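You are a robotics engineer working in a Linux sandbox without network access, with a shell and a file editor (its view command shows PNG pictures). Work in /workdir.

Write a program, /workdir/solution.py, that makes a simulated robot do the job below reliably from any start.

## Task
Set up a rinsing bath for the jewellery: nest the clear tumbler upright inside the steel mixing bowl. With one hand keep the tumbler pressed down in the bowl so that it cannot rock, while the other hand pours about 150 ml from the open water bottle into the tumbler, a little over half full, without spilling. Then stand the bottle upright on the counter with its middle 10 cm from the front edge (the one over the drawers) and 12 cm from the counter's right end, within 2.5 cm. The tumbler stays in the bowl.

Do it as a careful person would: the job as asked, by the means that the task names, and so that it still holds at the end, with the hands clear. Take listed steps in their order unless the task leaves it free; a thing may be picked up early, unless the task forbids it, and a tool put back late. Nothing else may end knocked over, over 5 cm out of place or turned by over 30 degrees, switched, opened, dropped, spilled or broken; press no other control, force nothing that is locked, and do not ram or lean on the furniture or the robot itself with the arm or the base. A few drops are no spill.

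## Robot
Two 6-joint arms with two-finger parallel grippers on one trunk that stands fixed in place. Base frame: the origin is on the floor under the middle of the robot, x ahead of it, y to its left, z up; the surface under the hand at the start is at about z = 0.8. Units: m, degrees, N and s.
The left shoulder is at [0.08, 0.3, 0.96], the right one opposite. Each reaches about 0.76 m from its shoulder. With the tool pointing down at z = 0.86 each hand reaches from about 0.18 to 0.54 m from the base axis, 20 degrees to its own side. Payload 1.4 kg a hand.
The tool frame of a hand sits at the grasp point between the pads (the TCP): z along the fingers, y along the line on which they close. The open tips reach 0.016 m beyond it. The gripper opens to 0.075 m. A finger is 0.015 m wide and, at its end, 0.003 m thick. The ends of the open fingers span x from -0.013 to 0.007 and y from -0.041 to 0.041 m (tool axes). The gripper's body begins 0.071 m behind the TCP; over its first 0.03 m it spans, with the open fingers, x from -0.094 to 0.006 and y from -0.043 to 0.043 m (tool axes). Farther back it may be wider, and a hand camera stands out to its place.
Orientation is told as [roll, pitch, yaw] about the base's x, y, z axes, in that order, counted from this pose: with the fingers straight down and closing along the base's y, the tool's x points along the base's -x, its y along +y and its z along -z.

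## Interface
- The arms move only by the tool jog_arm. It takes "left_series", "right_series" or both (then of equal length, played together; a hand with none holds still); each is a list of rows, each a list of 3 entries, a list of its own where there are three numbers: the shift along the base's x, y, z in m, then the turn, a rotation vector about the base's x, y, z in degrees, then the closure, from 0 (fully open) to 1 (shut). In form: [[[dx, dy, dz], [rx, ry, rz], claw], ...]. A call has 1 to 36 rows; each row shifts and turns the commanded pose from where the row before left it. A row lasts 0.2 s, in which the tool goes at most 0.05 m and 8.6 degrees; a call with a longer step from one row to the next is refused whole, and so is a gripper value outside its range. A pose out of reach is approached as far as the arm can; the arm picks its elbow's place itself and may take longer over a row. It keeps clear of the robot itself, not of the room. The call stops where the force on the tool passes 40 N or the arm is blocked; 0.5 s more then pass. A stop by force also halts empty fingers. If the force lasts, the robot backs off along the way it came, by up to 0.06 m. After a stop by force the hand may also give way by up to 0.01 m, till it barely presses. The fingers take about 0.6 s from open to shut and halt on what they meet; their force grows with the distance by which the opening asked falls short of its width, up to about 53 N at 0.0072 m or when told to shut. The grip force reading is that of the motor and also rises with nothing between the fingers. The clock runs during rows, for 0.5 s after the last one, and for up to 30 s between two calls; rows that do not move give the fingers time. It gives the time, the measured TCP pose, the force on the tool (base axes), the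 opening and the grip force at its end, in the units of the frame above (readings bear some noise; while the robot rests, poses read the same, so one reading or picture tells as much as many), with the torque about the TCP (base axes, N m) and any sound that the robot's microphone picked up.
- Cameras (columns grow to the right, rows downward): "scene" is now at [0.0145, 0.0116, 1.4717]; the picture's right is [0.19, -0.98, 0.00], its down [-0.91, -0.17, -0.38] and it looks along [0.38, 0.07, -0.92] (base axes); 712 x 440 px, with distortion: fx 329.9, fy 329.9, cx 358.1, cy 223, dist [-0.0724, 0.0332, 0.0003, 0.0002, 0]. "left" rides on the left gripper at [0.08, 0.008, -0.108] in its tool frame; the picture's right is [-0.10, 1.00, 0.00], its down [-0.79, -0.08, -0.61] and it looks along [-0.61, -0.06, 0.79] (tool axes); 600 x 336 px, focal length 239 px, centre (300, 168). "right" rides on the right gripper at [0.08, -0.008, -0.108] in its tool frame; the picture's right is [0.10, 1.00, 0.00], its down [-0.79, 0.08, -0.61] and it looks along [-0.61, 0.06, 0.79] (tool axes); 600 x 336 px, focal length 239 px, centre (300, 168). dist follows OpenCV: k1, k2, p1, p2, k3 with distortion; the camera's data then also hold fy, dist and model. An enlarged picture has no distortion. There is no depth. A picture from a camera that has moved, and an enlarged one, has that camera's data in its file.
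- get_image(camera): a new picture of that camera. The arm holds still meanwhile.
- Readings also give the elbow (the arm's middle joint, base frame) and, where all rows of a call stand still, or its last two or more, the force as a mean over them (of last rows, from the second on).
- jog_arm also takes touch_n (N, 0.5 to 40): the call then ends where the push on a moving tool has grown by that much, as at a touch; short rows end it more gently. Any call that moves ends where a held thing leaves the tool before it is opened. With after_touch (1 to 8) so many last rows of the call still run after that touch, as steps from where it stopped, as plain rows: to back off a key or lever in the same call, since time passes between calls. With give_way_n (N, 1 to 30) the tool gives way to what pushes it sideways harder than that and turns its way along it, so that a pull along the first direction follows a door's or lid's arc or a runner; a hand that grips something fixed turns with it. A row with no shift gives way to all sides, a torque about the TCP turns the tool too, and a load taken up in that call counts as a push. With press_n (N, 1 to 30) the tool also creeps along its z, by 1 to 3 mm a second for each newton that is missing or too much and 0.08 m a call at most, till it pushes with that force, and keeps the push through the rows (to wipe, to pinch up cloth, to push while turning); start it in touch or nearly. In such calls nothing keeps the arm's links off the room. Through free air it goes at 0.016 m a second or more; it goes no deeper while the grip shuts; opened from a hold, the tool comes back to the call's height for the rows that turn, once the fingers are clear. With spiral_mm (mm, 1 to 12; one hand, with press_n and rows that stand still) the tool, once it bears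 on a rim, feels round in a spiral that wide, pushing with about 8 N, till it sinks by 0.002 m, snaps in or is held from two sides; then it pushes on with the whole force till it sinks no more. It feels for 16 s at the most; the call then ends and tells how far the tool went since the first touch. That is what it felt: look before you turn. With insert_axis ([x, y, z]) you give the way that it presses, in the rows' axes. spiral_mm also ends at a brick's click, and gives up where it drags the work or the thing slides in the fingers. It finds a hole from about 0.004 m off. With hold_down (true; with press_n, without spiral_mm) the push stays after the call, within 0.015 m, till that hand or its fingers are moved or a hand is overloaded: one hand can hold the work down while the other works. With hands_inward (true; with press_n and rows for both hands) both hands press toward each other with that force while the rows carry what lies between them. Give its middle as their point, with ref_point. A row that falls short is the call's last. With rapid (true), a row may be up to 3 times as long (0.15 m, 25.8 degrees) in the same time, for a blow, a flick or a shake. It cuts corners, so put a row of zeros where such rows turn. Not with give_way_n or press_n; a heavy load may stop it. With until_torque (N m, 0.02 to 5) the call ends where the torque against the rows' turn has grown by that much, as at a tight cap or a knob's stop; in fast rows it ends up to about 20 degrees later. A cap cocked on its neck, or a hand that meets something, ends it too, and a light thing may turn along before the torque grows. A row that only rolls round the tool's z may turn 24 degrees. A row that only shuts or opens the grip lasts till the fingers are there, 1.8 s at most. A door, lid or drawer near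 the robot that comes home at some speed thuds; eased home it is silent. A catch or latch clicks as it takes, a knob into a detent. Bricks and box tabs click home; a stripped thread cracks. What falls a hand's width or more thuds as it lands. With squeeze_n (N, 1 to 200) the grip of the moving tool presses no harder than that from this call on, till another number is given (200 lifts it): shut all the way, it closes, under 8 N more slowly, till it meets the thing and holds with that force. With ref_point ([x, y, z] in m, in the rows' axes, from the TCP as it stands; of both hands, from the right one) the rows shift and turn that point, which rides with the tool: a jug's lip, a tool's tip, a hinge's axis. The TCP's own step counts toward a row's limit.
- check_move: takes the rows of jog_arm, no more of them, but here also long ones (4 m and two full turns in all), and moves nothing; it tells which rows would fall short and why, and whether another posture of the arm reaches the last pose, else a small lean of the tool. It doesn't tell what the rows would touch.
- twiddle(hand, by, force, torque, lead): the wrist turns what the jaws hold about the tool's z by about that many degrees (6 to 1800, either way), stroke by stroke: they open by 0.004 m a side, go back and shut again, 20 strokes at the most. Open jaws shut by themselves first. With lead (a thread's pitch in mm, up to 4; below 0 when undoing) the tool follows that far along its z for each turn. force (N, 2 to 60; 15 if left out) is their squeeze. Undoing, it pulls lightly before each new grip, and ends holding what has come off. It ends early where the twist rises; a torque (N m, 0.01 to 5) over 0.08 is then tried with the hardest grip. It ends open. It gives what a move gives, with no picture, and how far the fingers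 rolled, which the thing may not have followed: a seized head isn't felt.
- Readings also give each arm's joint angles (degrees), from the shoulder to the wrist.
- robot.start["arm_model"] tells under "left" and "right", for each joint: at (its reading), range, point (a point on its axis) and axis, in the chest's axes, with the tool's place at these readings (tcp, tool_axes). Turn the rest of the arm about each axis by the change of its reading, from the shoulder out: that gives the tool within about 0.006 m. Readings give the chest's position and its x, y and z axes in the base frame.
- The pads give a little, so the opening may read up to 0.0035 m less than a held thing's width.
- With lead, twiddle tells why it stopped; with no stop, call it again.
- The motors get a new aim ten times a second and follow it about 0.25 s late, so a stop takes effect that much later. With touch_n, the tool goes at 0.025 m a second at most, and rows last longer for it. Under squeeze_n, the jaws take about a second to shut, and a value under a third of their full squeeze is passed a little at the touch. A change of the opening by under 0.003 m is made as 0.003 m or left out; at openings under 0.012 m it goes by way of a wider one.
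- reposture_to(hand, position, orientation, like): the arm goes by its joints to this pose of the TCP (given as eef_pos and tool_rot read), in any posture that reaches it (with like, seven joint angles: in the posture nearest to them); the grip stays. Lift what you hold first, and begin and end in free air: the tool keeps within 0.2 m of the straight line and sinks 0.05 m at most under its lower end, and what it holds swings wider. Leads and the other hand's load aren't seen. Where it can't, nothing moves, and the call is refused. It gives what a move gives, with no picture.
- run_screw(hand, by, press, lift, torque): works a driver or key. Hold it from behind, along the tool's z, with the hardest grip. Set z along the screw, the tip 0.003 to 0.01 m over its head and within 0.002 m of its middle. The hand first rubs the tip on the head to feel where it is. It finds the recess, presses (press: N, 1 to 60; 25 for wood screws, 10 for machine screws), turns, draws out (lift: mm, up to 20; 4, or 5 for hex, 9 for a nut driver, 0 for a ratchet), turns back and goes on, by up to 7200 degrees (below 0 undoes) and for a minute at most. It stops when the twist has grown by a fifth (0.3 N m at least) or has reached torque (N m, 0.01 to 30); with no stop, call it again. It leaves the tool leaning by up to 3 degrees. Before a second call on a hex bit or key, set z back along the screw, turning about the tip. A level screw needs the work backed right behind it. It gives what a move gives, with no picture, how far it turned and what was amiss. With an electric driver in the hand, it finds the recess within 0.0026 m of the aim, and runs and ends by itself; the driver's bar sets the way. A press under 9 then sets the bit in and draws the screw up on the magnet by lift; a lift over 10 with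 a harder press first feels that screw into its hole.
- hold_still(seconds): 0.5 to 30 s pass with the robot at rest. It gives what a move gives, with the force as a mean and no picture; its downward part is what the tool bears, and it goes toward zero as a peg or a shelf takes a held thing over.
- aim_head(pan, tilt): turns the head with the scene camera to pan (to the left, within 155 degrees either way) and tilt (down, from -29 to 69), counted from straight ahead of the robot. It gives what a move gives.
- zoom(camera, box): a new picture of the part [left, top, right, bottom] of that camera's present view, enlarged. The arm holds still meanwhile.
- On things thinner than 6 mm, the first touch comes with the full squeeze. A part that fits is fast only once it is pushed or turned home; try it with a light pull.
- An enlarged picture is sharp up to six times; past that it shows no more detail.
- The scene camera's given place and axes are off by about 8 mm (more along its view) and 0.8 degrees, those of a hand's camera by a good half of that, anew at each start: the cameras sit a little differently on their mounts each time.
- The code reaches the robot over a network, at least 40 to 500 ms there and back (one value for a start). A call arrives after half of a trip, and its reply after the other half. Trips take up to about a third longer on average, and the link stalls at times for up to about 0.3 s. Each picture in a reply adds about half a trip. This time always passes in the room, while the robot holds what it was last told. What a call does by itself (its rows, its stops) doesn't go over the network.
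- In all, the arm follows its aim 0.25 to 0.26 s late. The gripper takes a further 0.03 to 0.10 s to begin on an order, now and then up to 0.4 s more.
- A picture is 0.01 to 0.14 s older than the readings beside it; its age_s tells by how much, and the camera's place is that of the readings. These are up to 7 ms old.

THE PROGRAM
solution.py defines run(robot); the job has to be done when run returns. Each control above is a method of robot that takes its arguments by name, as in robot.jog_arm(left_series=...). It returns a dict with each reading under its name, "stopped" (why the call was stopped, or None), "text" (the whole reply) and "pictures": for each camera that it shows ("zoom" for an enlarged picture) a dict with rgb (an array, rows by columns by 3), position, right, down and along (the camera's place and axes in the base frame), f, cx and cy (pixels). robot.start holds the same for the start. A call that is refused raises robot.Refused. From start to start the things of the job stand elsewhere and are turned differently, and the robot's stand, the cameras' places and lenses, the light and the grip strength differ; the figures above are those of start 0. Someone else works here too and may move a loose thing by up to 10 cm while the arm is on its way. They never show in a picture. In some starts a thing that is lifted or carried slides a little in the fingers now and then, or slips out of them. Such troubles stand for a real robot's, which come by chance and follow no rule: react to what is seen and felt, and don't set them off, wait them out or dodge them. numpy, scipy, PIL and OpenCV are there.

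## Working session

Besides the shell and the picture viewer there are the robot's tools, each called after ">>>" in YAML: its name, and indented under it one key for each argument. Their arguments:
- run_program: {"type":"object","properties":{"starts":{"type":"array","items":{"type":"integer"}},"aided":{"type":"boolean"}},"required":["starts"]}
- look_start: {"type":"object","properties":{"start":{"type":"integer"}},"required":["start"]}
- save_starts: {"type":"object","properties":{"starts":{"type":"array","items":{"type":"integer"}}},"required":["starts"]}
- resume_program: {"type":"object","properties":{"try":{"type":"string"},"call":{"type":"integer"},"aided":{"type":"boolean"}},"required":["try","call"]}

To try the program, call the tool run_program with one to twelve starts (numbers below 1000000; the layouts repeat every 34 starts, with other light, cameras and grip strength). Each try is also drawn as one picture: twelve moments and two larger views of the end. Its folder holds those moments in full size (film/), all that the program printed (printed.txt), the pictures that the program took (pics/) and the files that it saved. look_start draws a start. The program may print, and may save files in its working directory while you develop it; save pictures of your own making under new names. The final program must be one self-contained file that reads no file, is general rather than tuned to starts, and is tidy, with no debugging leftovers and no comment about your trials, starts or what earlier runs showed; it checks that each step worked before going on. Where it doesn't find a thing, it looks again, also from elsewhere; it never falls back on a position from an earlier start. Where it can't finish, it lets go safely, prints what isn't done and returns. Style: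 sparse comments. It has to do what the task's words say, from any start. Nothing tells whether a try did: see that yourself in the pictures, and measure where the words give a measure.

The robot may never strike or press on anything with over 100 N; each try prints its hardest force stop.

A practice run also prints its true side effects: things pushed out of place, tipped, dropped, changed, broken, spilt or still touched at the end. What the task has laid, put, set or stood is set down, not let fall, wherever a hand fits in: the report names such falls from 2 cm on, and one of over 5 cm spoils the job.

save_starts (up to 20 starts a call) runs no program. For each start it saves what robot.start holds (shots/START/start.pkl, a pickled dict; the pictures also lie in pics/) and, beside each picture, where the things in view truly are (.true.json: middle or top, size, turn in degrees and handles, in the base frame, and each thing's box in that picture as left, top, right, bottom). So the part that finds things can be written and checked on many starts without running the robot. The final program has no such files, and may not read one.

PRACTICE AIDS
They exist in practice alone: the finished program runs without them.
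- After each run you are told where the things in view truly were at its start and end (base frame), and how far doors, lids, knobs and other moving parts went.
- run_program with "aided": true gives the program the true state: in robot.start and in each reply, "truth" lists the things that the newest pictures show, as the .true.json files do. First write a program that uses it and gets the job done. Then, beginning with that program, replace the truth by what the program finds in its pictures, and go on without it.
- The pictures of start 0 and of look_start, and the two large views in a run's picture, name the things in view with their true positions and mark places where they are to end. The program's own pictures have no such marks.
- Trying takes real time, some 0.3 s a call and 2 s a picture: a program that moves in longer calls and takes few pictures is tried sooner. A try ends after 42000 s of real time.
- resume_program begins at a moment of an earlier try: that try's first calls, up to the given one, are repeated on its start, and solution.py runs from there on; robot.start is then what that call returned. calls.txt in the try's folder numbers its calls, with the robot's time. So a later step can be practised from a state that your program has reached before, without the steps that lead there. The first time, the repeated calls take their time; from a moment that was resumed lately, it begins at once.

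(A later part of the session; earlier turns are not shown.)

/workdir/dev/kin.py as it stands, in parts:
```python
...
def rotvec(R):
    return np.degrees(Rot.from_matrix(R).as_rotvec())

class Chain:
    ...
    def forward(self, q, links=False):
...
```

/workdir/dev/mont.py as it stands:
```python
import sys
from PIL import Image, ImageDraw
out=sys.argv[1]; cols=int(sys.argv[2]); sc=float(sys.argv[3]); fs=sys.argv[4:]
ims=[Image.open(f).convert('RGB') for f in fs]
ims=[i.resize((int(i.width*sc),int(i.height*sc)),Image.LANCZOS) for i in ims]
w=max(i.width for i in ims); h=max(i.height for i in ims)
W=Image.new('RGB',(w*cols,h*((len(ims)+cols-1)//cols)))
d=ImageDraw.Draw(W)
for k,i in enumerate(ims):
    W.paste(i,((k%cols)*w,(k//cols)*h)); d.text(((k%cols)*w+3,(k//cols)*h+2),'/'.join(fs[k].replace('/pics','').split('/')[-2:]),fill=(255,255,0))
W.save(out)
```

>>> run_program:
  starts: [21,30,14]

```text
start 21: the program ran to its end; ended at 51 s after 32 calls; force stops 0; side effects: none; picture: runs/009_start21/film.png
truly, at the start (base frame, m): tumbler middle [0.491, 0.106, 0.846], turned 92.0 degrees; wash bowl top [0.515, -0.082, 0.804], turned -82.0 degrees; water bottle middle [0.468, -0.236, 0.906], turned 148.0 degrees; counter packing end top [0.54, -0.08, 0.8], turned -90.0 degrees; top right drawer middle [0.591, 0.381, 0.667], slid to 0.0 (shut 0.0, open 0.36); wash bowl middle [0.515, -0.082, 0.835], turned -82.0 degrees; lid middle [0.61, -0.3, 0.806], turned -90.0 degrees; receipt pad middle [0.715, 0.33, 0.802], turned -90.0 degrees; ink pad middle [0.719, 0.455, 0.806], turned -90.0 degrees; counter scale tare button middle [0.699, 0.09, 0.819], slid to -0.0 (shut 0.0, open 0.002); rubber stamp middle [0.8, 0.335, 0.839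], turned -90.0 degrees; long gift box lid middle [0.722, -0.245, 0.879], turned to -0.0 degrees (shut 0.0, open 100.0); long gift box middle [0.722, -0.245, 0.837], turned -90.0 degrees; counter scale middle [0.785, 0.145, 0.809], turned -90.0 degrees; clear key middle [0.697, 0.006, 0.815], slid to -0.0 (shut 0.0, open 0.002); ring box lid middle [0.719, -0.412, 0.84], turned to -0.0 degrees (shut 0.0, open 100.0)
truly, at the end (base frame, m): tumbler middle [0.491, 0.106, 0.846], turned 92.0 degrees; wash bowl top [0.515, -0.082, 0.804], turned -82.0 degrees; water bottle middle [0.468, -0.236, 0.906], turned 148.0 degrees; counter packing end top [0.54, -0.08, 0.8], turned -90.0 degrees; long gift box lid middle [0.722, -0.245, 0.879], turned to -0.0 degrees (shut 0.0, open 100.0); wash bowl middle [0.515, -0.082, 0.835], turned -82.0 degrees; lid middle [0.61, -0.3, 0.806], turned -90.0 degrees; long gift box middle [0.722, -0.245, 0.837], turned -90.0 degrees; plus key middle [0.697, -0.087, 0.815], slid to -0.0 (shut 0.0, open 0.002); counter scale tare button middle [0.699, 0.09, 0.819], slid to -0.0 (shut 0.0, open 0.002); minus key middle [0.727, -0.087, 0.815], slid to -0.0 (shut 0.0, open 0.002); equals key middle [0.697, -0.056, 0.815], slid to -0.0 (shut 0.0, open 0.002); 3 key middle [0.727, -0.056, 0.815], slid to -0.0 (shut 0.0, open 0.002); times key middle [0.757, -0.087, 0.815], slid to -0.0 (shut 0.0, open 0.002); receipt pad middle [0.715, 0.33, 0.802], turned -90.0 degrees; 0 key middle [0.697, -0.025, 0.815], slid to -0.0 (shut 0.0, open 0.002)
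truly, parts that move: top right drawer slides from 0 (shut) to 360 (open) mm: 0 at the start, 0 to 0 on the way, 0 at the end; counter scale tare button slides from 0 (shut) to 2 (open) mm: -0 at the start, -0 to -0 on the way, -0 at the end; long gift box lid turns from 0 (shut) to 100 (open) degrees: -0 at the start, -0 to -0 on the way, -0 at the end; clear key slides from 0 (shut) to 2 (open) mm: -0 at the start, -0 to -0 on the way, -0 at the end; ring box lid turns from 0 (shut) to 100 (open) degrees: -0 at the start, -0 to -0 on the way, -0 at the end; plus key slides from 0 (shut) to 2 (open) mm: -0 at the start, -0 to -0 on the way, -0 at the end; equals key slides from 0 (shut) to 2 (open) mm: -0 at the start, -0 to -0 on the way, -0 at the end; minus key slides from 0 (shut) to 2 (open) mm: -0 at the start, -0 to -0 on the way, -0 at the end
real 74.8099730014801

start 30: the program ran to its end; ended at 44 s after 32 calls; force stops 0; side effects: none; picture: runs/009_start30/film.png
truly, at the start (base frame, m): tumbler middle [0.535, 0.217, 0.846], turned -116.0 degrees; wash bowl top [0.483, 0.029, 0.804], turned 140.0 degrees; water bottle middle [0.389, -0.273, 0.906], turned 78.0 degrees; counter packing end top [0.49, -0.08, 0.8], turned -90.0 degrees; lid middle [0.56, -0.3, 0.806], turned -90.0 degrees; long gift box lid middle [0.672, -0.245, 0.879], turned to -0.0 degrees (shut 0.0, open 100.0); long gift box middle [0.672, -0.245, 0.837], turned -90.0 degrees; plus key middle [0.647, -0.087, 0.815], slid to -0.0 (shut 0.0, open 0.002); top right drawer middle [0.541, 0.381, 0.667], slid to 0.0 (shut 0.0, open 0.36); receipt pad middle [0.665, 0.33, 0.802], turned -90.0 degrees; minus key middle [0.677, -0.087, 0.815], slid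 to -0.0 (shut 0.0, open 0.002); wash bowl middle [0.483, 0.029, 0.835], turned 140.0 degrees; equals key middle [0.647, -0.056, 0.815], slid to -0.0 (shut 0.0, open 0.002); times key middle [0.707, -0.087, 0.815], slid to -0.0 (shut 0.0, open 0.002); empty tape core middle [0.785, -0.395, 0.823], turned -90.0 degrees; 3 key middle [0.677, -0.056, 0.815], slid to -0.0 (shut 0.0, open 0.002)
truly, at the end (base frame, m): tumbler middle [0.535, 0.217, 0.846], turned -116.0 degrees; wash bowl top [0.483, 0.029, 0.804], turned 140.0 degrees; water bottle middle [0.389, -0.273, 0.906], turned 78.0 degrees; counter packing end top [0.49, -0.08, 0.8], turned -90.0 degrees; long gift box lid middle [0.672, -0.245, 0.879], turned to -0.0 degrees (shut 0.0, open 100.0); counter scale tare button middle [0.649, 0.09, 0.819], slid to -0.0 (shut 0.0, open 0.002); long gift box middle [0.672, -0.245, 0.837], turned -90.0 degrees; lid middle [0.56, -0.3, 0.806], turned -90.0 degrees; counter scale middle [0.735, 0.145, 0.809], turned -90.0 degrees; receipt pad middle [0.665, 0.33, 0.802], turned -90.0 degrees; wash bowl middle [0.483, 0.029, 0.835], turned 140.0 degrees; plus key middle [0.647, -0.087, 0.815], slid to -0.0 (shut 0.0, open 0.002); minus key middle [0.677, -0.087, 0.815], slid to -0.0 (shut 0.0, open 0.002); equals key middle [0.647, -0.056, 0.815], slid to -0.0 (shut 0.0, open 0.002); rubber stamp middle [0.75, 0.335, 0.839], turned -90.0 degrees; times key middle [0.707, -0.087, 0.815], slid to -0.0 (shut 0.0, open 0.002)
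truly, parts that move: long gift box lid turns from 0 (shut) to 100 (open) degrees: -0 at the start, -0 to -0 on the way, -0 at the end; plus key slides from 0 (shut) to 2 (open) mm: -0 at the start, -0 to -0 on the way, -0 at the end; top right drawer slides from 0 (shut) to 360 (open) mm: 0 at the start, 0 to 0 on the way, 0 at the end; minus key slides from 0 (shut) to 2 (open) mm: -0 at the start, -0 to -0 on the way, -0 at the end; equals key slides from 0 (shut) to 2 (open) mm: -0 at the start, -0 to -0 on the way, -0 at the end; times key slides from 0 (shut) to 2 (open) mm: -0 at the start, -0 to -0 on the way, -0 at the end; 3 key slides from 0 (shut) to 2 (open) mm: -0 at the start, -0 to -0 on the way, -0 at the end; 0 key slides from 0 (shut) to 2 (open) mm: -0 at the start, -0 to -0 on the way, -0 at the end
real 67.61145210266113

start 14: the program ran to its end; ended at 40 s after 32 calls; force stops 0; side effects: none; picture: runs/009_start14/film.png
truly, at the start (base frame, m): tumbler middle [0.649, 0.154, 0.846], turned 20.0 degrees; wash bowl top [0.616, -0.016, 0.804], turned -85.0 degrees; water bottle middle [0.573, -0.247, 0.906], turned -97.0 degrees; counter packing end top [0.59, -0.08, 0.8], turned -90.0 degrees; lid middle [0.66, -0.3, 0.806], turned -90.0 degrees; top right drawer middle [0.641, 0.381, 0.667], slid to 0.0 (shut 0.0, open 0.36); wash bowl middle [0.616, -0.016, 0.835], turned -85.0 degrees; receipt pad middle [0.765, 0.33, 0.802], turned -90.0 degrees; long gift box lid middle [0.772, -0.245, 0.879], turned to -0.0 degrees (shut 0.0, open 100.0); long gift box middle [0.772, -0.245, 0.837], turned -90.0 degrees; ring box lid middle [0.769, -0.412, 0.84], turned to -0.0 degrees (shut 0.0, open 100.0); ring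 box middle [0.77, -0.412, 0.818], turned -90.0 degrees; ink pad middle [0.769, 0.455, 0.806], turned -90.0 degrees; counter scale tare button middle [0.749, 0.09, 0.819], slid to -0.0 (shut 0.0, open 0.002); plus key middle [0.747, -0.086, 0.815], slid to -0.0 (shut 0.0, open 0.002); equals key middle [0.747, -0.055, 0.815], slid to -0.0 (shut 0.0, open 0.002)
truly, at the end (base frame, m): tumbler middle [0.649, 0.154, 0.846], turned 20.0 degrees; wash bowl top [0.616, -0.016, 0.804], turned -85.0 degrees; water bottle middle [0.573, -0.247, 0.906], turned -97.0 degrees; counter packing end top [0.59, -0.08, 0.8], turned -90.0 degrees; long gift box lid middle [0.772, -0.245, 0.879], turned to -0.0 degrees (shut 0.0, open 100.0); wash bowl middle [0.616, -0.016, 0.835], turned -85.0 degrees; counter scale tare button middle [0.749, 0.09, 0.819], slid to -0.0 (shut 0.0, open 0.002); long gift box middle [0.772, -0.245, 0.837], turned -90.0 degrees; plus key middle [0.747, -0.086, 0.815], slid to -0.0 (shut 0.0, open 0.002); receipt pad middle [0.765, 0.33, 0.802], turned -90.0 degrees; equals key middle [0.747, -0.055, 0.815], slid to -0.0 (shut 0.0, open 0.002); minus key middle [0.777, -0.086, 0.815], slid to -0.0 (shut 0.0, open 0.002); counter scale middle [0.835, 0.145, 0.809], turned -90.0 degrees; 3 key middle [0.777, -0.055, 0.815], slid to -0.0 (shut 0.0, open 0.002); 1 key middle [0.777, 0.007, 0.815], slid to -0.0 (shut 0.0, open 0.002); times key middle [0.807, -0.086, 0.815], slid to -0.0 (shut 0.0, open 0.002)
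truly, parts that move: top right drawer slides from 0 (shut) to 360 (open) mm: 0 at the start, 0 to 0 on the way, 0 at the end; long gift box lid turns from 0 (shut) to 100 (open) degrees: -0 at the start, -0 to -0 on the way, -0 at the end; ring box lid turns from 0 (shut) to 100 (open) degrees: -0 at the start, -0 to -0 on the way, -0 at the end; counter scale tare button slides from 0 (shut) to 2 (open) mm: -0 at the start, -0 to -0 on the way, -0 at the end; plus key slides from 0 (shut) to 2 (open) mm: -0 at the start, -0 to -0 on the way, -0 at the end; equals key slides from 0 (shut) to 2 (open) mm: -0 at the start, -0 to -0 on the way, -0 at the end; minus key slides from 0 (shut) to 2 (open) mm: -0 at the start, -0 to -0 on the way, -0 at the end; 1 key slides from 0 (shut) to 2 (open) mm: -0 at the start, -0 to -0 on the way, -0 at the end
real 60.85199236869812
```

```bash
cd /workdir && ls runs/009_start21/pics | head -40; python - <<'E'
import pickle,numpy as np
np.set_printoptions(precision=2,suppress=True,linewidth=160)
for s in (21,30,14):
    rec=pickle.load(open(f'runs/009_start{s}/rec.pkl','rb'))
    print(s)
    for tag,d in rec:
        print(tag.ljust(7),'  '.join(str(np.round(d[k][1]-d[k][0],2)) if d[k][0] is not None and d[k][1] is not None else 'None' for k in d))
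E
```

```text
000_left.json
000_left.png
000_right.json
000_right.png
000_scene.json
000_scene.png
004_left.json
004_left.png
005_right.json
005_right.png
007_left.json
007_left.png
008_right.json
008_right.png
011_left.json
011_left.png
012_right.json
012_right.png
025_left.json
025_left.png
026_right.json
026_right.png
039_left.json
039_left.png
040_right.json
040_right.png
21
rise    [ 0.09  0.96 -0.34  0.28 -0.17 -0.02]  [-0.14  0.87 -0.14  0.48 -0.12 -0.04]
survey  [ 0.04  0.72 -0.29  0.14  0.25  0.1 ]  [-0.1  -0.4   0.66 -0.09 -0.14  0.01]
survey  [-0.   -0.34  0.38 -0.06  0.12 -0.18]  [ 0.25 -0.6   0.51  0.34  0.35  0.42]
survey  [-0.17  0.02 -0.24  0.55 -0.42 -0.36]  [-0.03 -0.21 -0.09  0.34  0.3  -0.03]
id      [ 0.11  0.39 -0.11  0.22  0.36  0.32]  [-0.34  0.73 -0.9   1.16 -0.5  -0.31]
id      [ 0.22  0.65  0.5   0.25  0.13 -0.32]  [-0.24  0.52  0.73  0.27 -0.85 -0.46]
id      [ 0.07  0.61 -0.23  1.09 -0.11 -0.48]  [ 0.15  0.52  0.    1.04 -0.17 -0.2 ]
id      [ 0.01 -0.47 -0.08 -0.82  0.06  0.11]  [-0.05  0.04 -0.94 -0.39  0.41  0.38]
id      [-0.15 -0.19 -0.77 -0.24  0.12  0.09]  [-0.35 -0.19 -0.15 -0.76  0.11  0.31]
id      [-0.33  0.4   0.43  0.71 -0.24 -0.65]  [ 0.19  0.48  1.08  0.01 -0.2  -0.36]
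id      [ 0.06 -0.32  0.03 -0.11  0.4   0.26]  [-0.19 -0.27  0.46 -0.85  0.24  0.12]
id      [-0.11 -0.87  0.6  -1.02  0.03  0.25]  [-0.3  -0.43 -0.39 -0.48  0.05  0.21]
id      [-0.23 -0.53  0.88 -0.35 -0.19 -0.18]  [ 0.01 -0.19 -0.03 -0.17  0.05 -0.19]
id      [-0.09 -1.16  1.42 -1.16 -0.16 -0.41]  [ 0.07 -0.88  0.88 -0.51  0.07 -0.01]
id      [-0.13  0.55  0.94 -0.23 -0.02 -0.24]  [ 0.14  0.74  0.53  0.42 -0.16 -0.37]
id      [-0.22  0.27  0.98  0.13 -0.34 -0.28]  [ 0.07  1.04 -0.36  0.72 -0.57 -0.6 ]
id      [ 0.2  -0.28 -0.83  0.18  0.21  0.29]  [-0.3  -0.82  0.02 -0.28 -0.04  0.27]
id      [ 0.21 -0.81  0.2  -0.08  0.5   0.05]  [-0.19 -1.27  0.84 -0.57  0.14  0.53]
id      [-0.07  0.65  0.83  0.27 -0.3  -0.25]  [ 0.08  0.16  1.23  0.3  -0.57 -0.32]
id      [ 0.18 -0.15  0.21 -0.28  0.32  0.38]  [-0.19 -0.6   0.72 -0.59  0.2   0.44]
id      [ 0.16 -0.66 -0.55 -0.19  0.42  0.29]  [-0.37 -0.82 -0.38 -0.09  0.13  0.19]
id      [ 0.01 -0.34 -0.15  0.18  0.03 -0.05]  [-0.09 -0.39 -0.1   0.19 -0.13 -0.22]
30
rise    [ 0.06  0.29  0.66 -0.05 -0.05  0.05]  [ 0.24  1.22 -0.44  0.32  0.01  0.09]
survey  [ 0.06  0.48 -0.52  0.2   0.25  0.04]  [-0.32  0.26 -0.04 -0.57 -0.25 -0.33]
survey  [ 0.02 -0.69  0.45  0.11  0.21 -0.15]  [ 0.22 -0.08  0.15  0.56  0.21  0.24]
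survey  [-0.05 -0.16 -0.36  0.6  -0.1  -0.29]  [ 0.33 -0.25 -0.    0.47  0.48  0.34]
id      [ 0.31  0.43 -0.53  0.59  0.51  0.04]  [-0.23  0.4  -0.25  0.35 -0.37 -0.37]
id      [-0.19  0.54 -0.51  1.29 -0.17 -0.47]  [ 0.01  0.39  0.68  0.32 -0.41 -0.28]
id      [-0.02  0.45  0.3   0.73 -0.   -0.26]  [-0.29  0.11  0.89  0.46 -0.6  -0.22]
id      [-0.16 -0.44 -0.73 -0.08 -0.01  0.08]  [-0.41 -0.45 -0.31 -0.25 -0.17  0.43]
id      [ 0.26 -0.48 -0.82  0.1   0.3   0.28]  [-0.   -0.74  0.01 -0.46  0.47  0.25]
id      [-0.18  0.3   0.51  0.61 -0.23 -0.35]  [ 0.13  0.2   0.92  0.11 -0.38 -0.15]
id      [ 0.41 -0.36 -0.09 -0.24  0.57  0.18]  [-0.4  -0.31  0.13 -0.68  0.22  0.2 ]
id      [ 0.48 -0.46 -0.57 -0.17  0.52  0.24]  [-0.6  -0.33 -0.21 -0.47 -0.44  0.15]
id      [ 0.27 -0.2  -0.17  0.26  0.14  0.13]  [-0.14  0.03  0.25 -0.38 -0.11 -0.19]
id      [-0.39 -0.75  0.81 -0.66 -0.48 -0.35]  [ 0.21 -1.19  1.9  -1.21  0.23  0.24]
id      [-0.13  0.49  1.2  -0.12 -0.18 -0.46]  [ 0.21  0.95 -0.38  0.5  -0.39 -0.28]
id      [-0.12  0.87  0.33  0.31 -0.25 -0.28]  [-0.    0.71 -0.19  0.43 -0.56 -0.26]
id      [ 0.15 -0.88  0.4  -0.73  0.23  0.04]  [-0.29 -0.62 -0.4  -0.26  0.17  0.33]
id      [ 0.34 -0.96  0.28 -0.71  0.57  0.27]  [-0.41 -0.9  -0.38 -0.02  0.04  0.13]
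id      [-0.07  0.44  0.28  0.63 -0.06 -0.33]  [-0.07  0.63  0.22  0.73 -0.69 -0.4 ]
id      [ 0.33 -0.24 -0.41 -0.16  0.53  0.26]  [-0.46 -0.24 -0.31 -0.11 -0.16  0.08]
id      [ 0.3  -0.72 -0.28 -0.5   0.48  0.26]  [-0.09 -0.47 -0.68 -0.05  0.47  0.28]
id      [ 0.05 -0.3  -0.03  0.33  0.02 -0.2 ]  [-0.01 -0.12 -0.44  0.37 -0.08 -0.12]
14
rise    [-0.1   0.76  0.31 -0.07 -0.03 -0.01]  [ 0.09  0.53  0.2  -0.03  0.11  0.01]
survey  [ 0.44  0.72 -0.89  0.6   0.4   0.01]  [-0.32  0.65 -0.64  0.21 -0.43 -0.48]
survey  [-0.02 -0.44  0.21  0.31  0.11 -0.03]  [ 0.32 -0.07 -0.03  0.93  0.14  0.62]
survey  [-0.26 -0.21 -0.15  0.42 -0.25 -0.22]  [ 0.13 -0.13 -0.29  0.97  0.34  0.3 ]
id      [ 0.19  0.56 -0.52  0.55  0.35  0.28]  [-0.29  0.32 -0.39  0.46 -0.32 -0.39]
id      [-0.18  0.51  0.3   0.76 -0.09 -0.2 ]  [ 0.04  0.42  0.62  0.42 -0.66 -0.54]
id      [-0.12  0.46  0.45  0.76 -0.11 -0.44]  [-0.01  0.2   0.26  0.93 -0.41 -0.31]
id      [ 0.16 -0.27 -0.72  0.03  0.09  0.18]  [-0.24 -0.47 -0.48 -0.26 -0.08  0.37]
id      [ 0.34 -0.53 -0.24 -0.44  0.46  0.41]  [-0.44 -0.48 -0.56 -0.06  0.01  0.34]
id      [-0.39  0.39  0.44  0.48 -0.46 -0.24]  [ 0.15  0.54  0.18  0.92 -0.56 -0.24]
id      [ 0.14 -0.26 -0.32  0.17 -0.04  0.37]  [-0.18 -0.17 -0.52  0.21 -0.    0.42]
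id      [ 0.34 -0.46 -0.39 -0.35  0.55  0.43]  [ 0.08 -0.48 -0.44 -0.18  0.61  0.38]
id      [ 0.04 -0.05 -0.13  0.17  0.04 -0.02]  [ 0.16 -0.16 -0.11  0.07  0.17 -0.03]
id      [-0.27 -0.52  0.28 -0.16 -0.2  -0.22]  [ 0.21 -0.7   0.64 -0.34  0.23  0.24]
id      [-0.29  0.76  0.56  0.36 -0.3  -0.65]  [ 0.16  1.09 -0.32  0.69 -0.44 -0.29]
id      [-0.27  0.49  0.82  0.28 -0.32 -0.22]  [ 0.16  0.49  0.58  0.14 -0.31 -0.26]
id      [ 0.36 -0.29 -0.42  0.03  0.47  0.24]  [-0.25 -0.82  0.17 -0.54  0.09  0.36]
id      [ 0.21 -0.59 -0.48 -0.33  0.31  0.36]  [-0.36 -0.74 -0.34 -0.13  0.05  0.6 ]
id      [-0.1   0.73  0.38  0.34 -0.08 -0.39]  [-0.1   0.75  0.25  0.58 -0.79 -0.53]
id      [ 0.32 -0.12 -0.2  -0.1   0.25  0.44]  [-0.32  0.02 -0.5   0.21 -0.07  0.21]
id      [ 0.31 -0.78 -0.39 -0.13  0.33  0.44]  [-0.24 -0.7  -0.15 -0.15  0.24  0.25]
id      [ 0.09 -0.32 -0.02  0.25 -0.02  0.05]  [-0.01 -0.31  0.01  0.2  -0.07 -0.12]
```

```bash
cd /workdir && python dev/mont.py view/a.png 3 1 $(for s in 21 30; do for c in left right; do ls runs/009_start$s/pics/0{0[4-9],1[0-2]}_$c.png 2>/dev/null; done; done)
```

```text
(no output)
```

View /workdir/view/a.png

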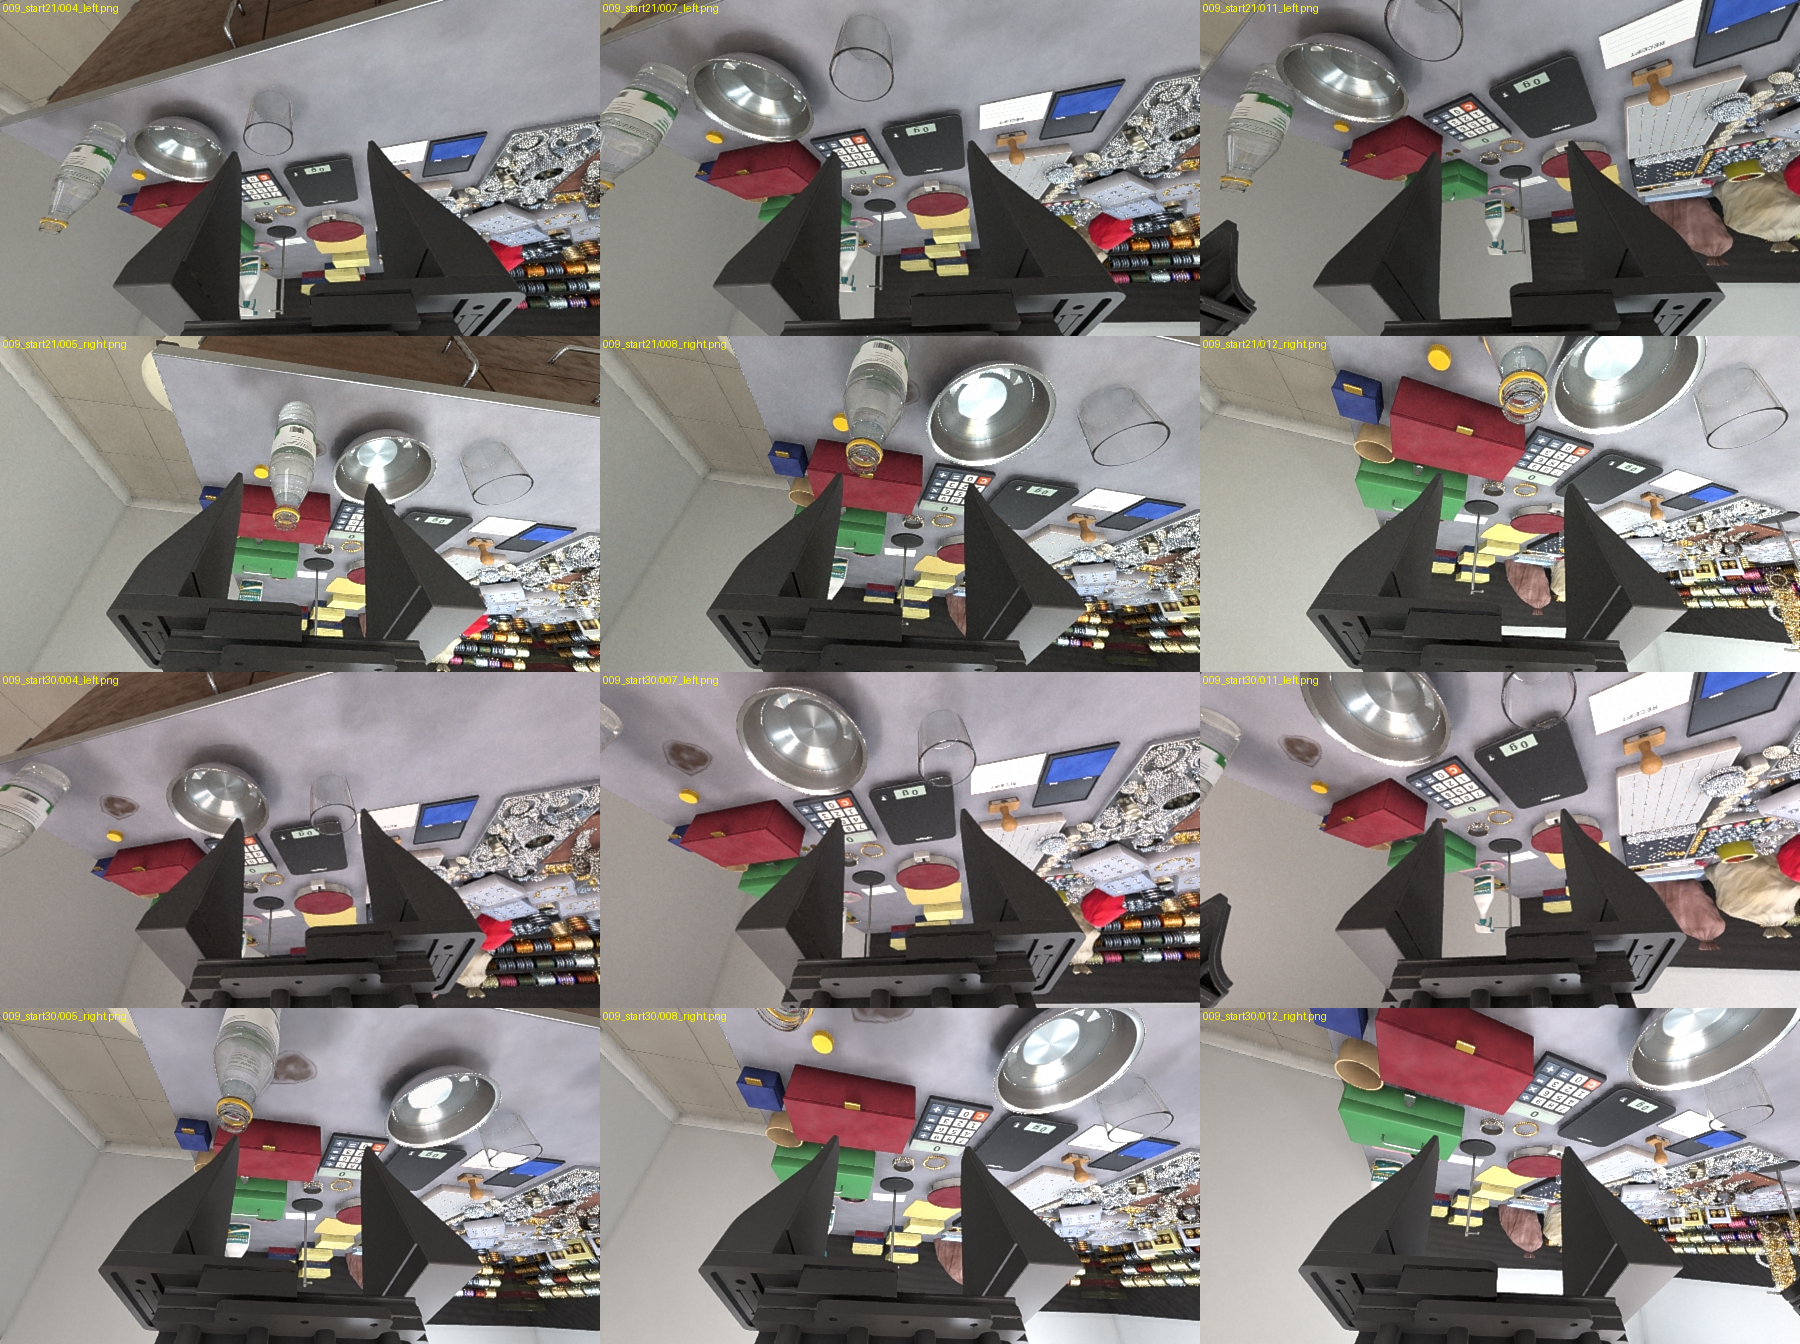

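```bash
cd /workdir && cat > /tmp/t.py <<'E'
import sys; sys.path.insert(0,'dev')
from kin import *
import pickle
np.set_printoptions(precision=2,suppress=True,linewidth=160)
def jac(ch,q):
    p,R=ch.forward(q); J=np.zeros((6,6))
    for i in range(6):
        d=q.copy(); d[i]+=1e-3; p1,R1=ch.forward(d)
        J[:3,i]=(p1-p)/np.radians(1e-3); J[3:,i]=rotvec(R1@R.T)/1e-3
    return J
for s in (21,30,14):
    rec=pickle.load(open(f'runs/009_start{s}/rec.pkl','rb')); log=pickle.load(open(f'runs/009_start{s}/log.pkl','rb'))
    jogs=[e for e in log if e['tag'] in('rise','survey','id')]
    print(len(rec),len(jogs))
    for side,b in(('left',.3),('right',-.3)):
        ch=Chain([.06,b,.96]); D=[];T=[];D2=[]
        for (tag,d),e in zip(rec,jogs):
            qc,qm,F=d[side]; a=np.array(e[side+'_joint angles']); qj=np.array([a[0]*(-1 if side=='left' else 1),a[1],a[3],a[4],a[5]-90,a[6]])
            T.append(jac(ch,qm).T@np.r_[e[side+'_ft_force'],e[side+'_ft_torque']]); D.append(np.radians(qm-qc)); D2.append(qj-qm)
        D=np.array(D);T=np.array(T);D2=np.array(D2)
        k=[np.polyfit(D[:,i],T[:,i],1) for i in range(6)]
        print(s,side,'k',np.array([x[0] for x in k]),'res',np.array([np.std(T[:,i]-np.polyval(k[i],D[:,i])) for i in range(6)]),'tau sd',T.std(0),'\n    joint-vs-ik',D2.mean(0),D2.std(0))
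E
python /tmp/t.py; ls runs/006_start5/pics/*.png | wc -l;  ls runs/006_start5/pics/*.png | xargs -n1 basename | tr '\n' ' '
```

```text
22 22
21 left k [53.75 42.12 -5.12 28.99 -4.79 13.11] res [0.28 0.77 1.45 0.97 0.08 0.04] tau sd [0.32 0.88 1.45 1.   0.09 0.08] 
    joint-vs-ik [-0.   -0.    0.    0.01 -2.4  -2.97] [ 0.03  0.03  0.07  0.07  8.09 10.17]
21 right k [53.1  15.77 31.84  9.04  7.84  3.07] res [0.25 0.78 1.29 0.92 0.13 0.06] tau sd [0.31 0.8  1.33 0.92 0.13 0.06] 
    joint-vs-ik [ 0.   -0.01  0.01  0.02  0.    0.  ] [0.04 0.04 0.08 0.07 0.06 0.04]
22 22
30 left k [ 47.91  24.5   66.5   -6.54 -10.67  10.87] res [0.24 0.85 1.18 0.88 0.1  0.04] tau sd [0.31 0.88 1.34 0.88 0.11 0.07] 
    joint-vs-ik [-0.   -0.01 -0.01  0.01 -2.56 -2.99] [ 0.03  0.05  0.06  0.06  8.05 10.15]
30 right k [ 42.15  -2.36  86.07 -21.75   6.76   6.03] res [0.3  0.84 1.29 1.16 0.13 0.07] tau sd [0.35 0.84 1.55 1.18 0.14 0.07] 
    joint-vs-ik [ 0.02  0.   -0.02  0.    0.02  0.01] [0.03 0.04 0.08 0.06 0.06 0.03]
22 22
14 left k [ 65.43  54.63 112.57  52.85 -14.68  13.57] res [0.32 0.83 1.15 0.91 0.13 0.07] tau sd [0.43 0.96 1.44 0.96 0.15 0.1 ] 
    joint-vs-ik [-0.01 -0.01  0.03 -0.01 -2.42 -3.15] [ 0.04  0.05  0.08  0.07  8.05 10.11]
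14 right k [ 45.02  45.37 129.61  47.13  12.12   4.08] res [0.32 0.88 1.36 1.04 0.14 0.05] tau sd [0.36 0.98 1.62 1.1  0.15 0.06] 
    joint-vs-ik [ 0.01 -0.01  0.01 -0.01  0.01 -0.  ] [0.05 0.05 0.06 0.05 0.06 0.04]
28
046_scene.png 047_scene.png 055_left.png 056_zoom.png 060_left.png 061_zoom.png 064_left.png 065_zoom.png 069_left.png 070_zoom.png 074_left.png 075_zoom.png 078_left.png 079_zoom.png 083_left.png 084_zoom.png 088_left.png 089_zoom.png 092_left.png 093_zoom.png 097_left.png 098_zoom.png 100_left.png 101_zoom.png 103_zoom.png 105_left.png 106_zoom.png 107_zoom.png 
```

```bash
cd /workdir && cd runs/006_start5/pics && python ../../../dev/mont.py ../../../view/a.png 3 1 055_left.png 083_left.png 100_left.png 105_left.png 056_zoom.png 101_zoom.png 103_zoom.png 106_zoom.png 107_zoom.png; cat 106_zoom.json | tr -d '\n ' | cut -c1-400; cat /workdir/dev/e4.py
```

```text
{"position":[0.3778,0.1192,0.9038],"right":[0.6431,0.7615,0.0804],"down":[-0.0025,-0.1028,0.9947],"along":[0.7657,-0.64,-0.0642],"f":618.4,"cx":519.7,"cy":434.2,"age_s":0.021}
def run(robot):
    g = Rig(robot); g.claw={'left':1.0,'right':1.0}
    try:
        g.still(0.5); g.snap('scene')
        SC=robot.get_image(camera='scene')['pictures']['scene']; robot.start['pictures']['scene']=SC
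        C=np.array([0.45,0.011,0.9])
        Rg=attitude(0,72); b=Rg.T@UP; m=b*(0.213-0.095)
        beta,sig=95,-75
        def at(tau,z,back=0.015):
            Rb=turn(UP,beta)@turn([0,1,0],tau); R=Rb@turn(UP,sig)@Rg
            lip=C-back*heading(beta); lip[2]=z
            return lip-0.012*Rb[:,0]-R@m,R
        p,R=g.pose('right'); g.go('right',p+[0,0,0.02],R,tag='lift')
        p,R=at(25,1.04,0.06); g.go('right',p,R,tag='t25'); 
        for tau,z in [(45,0.99),(52,0.965),(56,0.955),(60,0.945),(64,0.94),(68,0.935),(71,0.93),(74,0.925),(77,0.92),(80,0.92)]:
            p,R=at(tau,z); g.go('right',p,R,tag=f't{tau}',step=0.006,deg=2,tries=2 if tau<50 else 1)
            g.snap('left',f't{tau}'); g.scene_zoom(C,0.2); print(g.truth['water bottle'])
            r=g.still(2.0); print(r['right_mean force'],r['right_ft_torque'],r['right_eef_pos'],[k for k in r if 'sound' in k or 'hear' in k])
        g.snap('left'); g.zoom('left',[100,0,330,130]);g.scene_zoom(C,0.2)
        p,R=at(45,0.99); g.go('right',p,R,tag='back',step=0.008,deg=4,tries=1)
        g.snap('left'); g.zoom('left',[100,0,330,130]);g.scene_zoom(C,0.2)
    finally:
        g.save()
```

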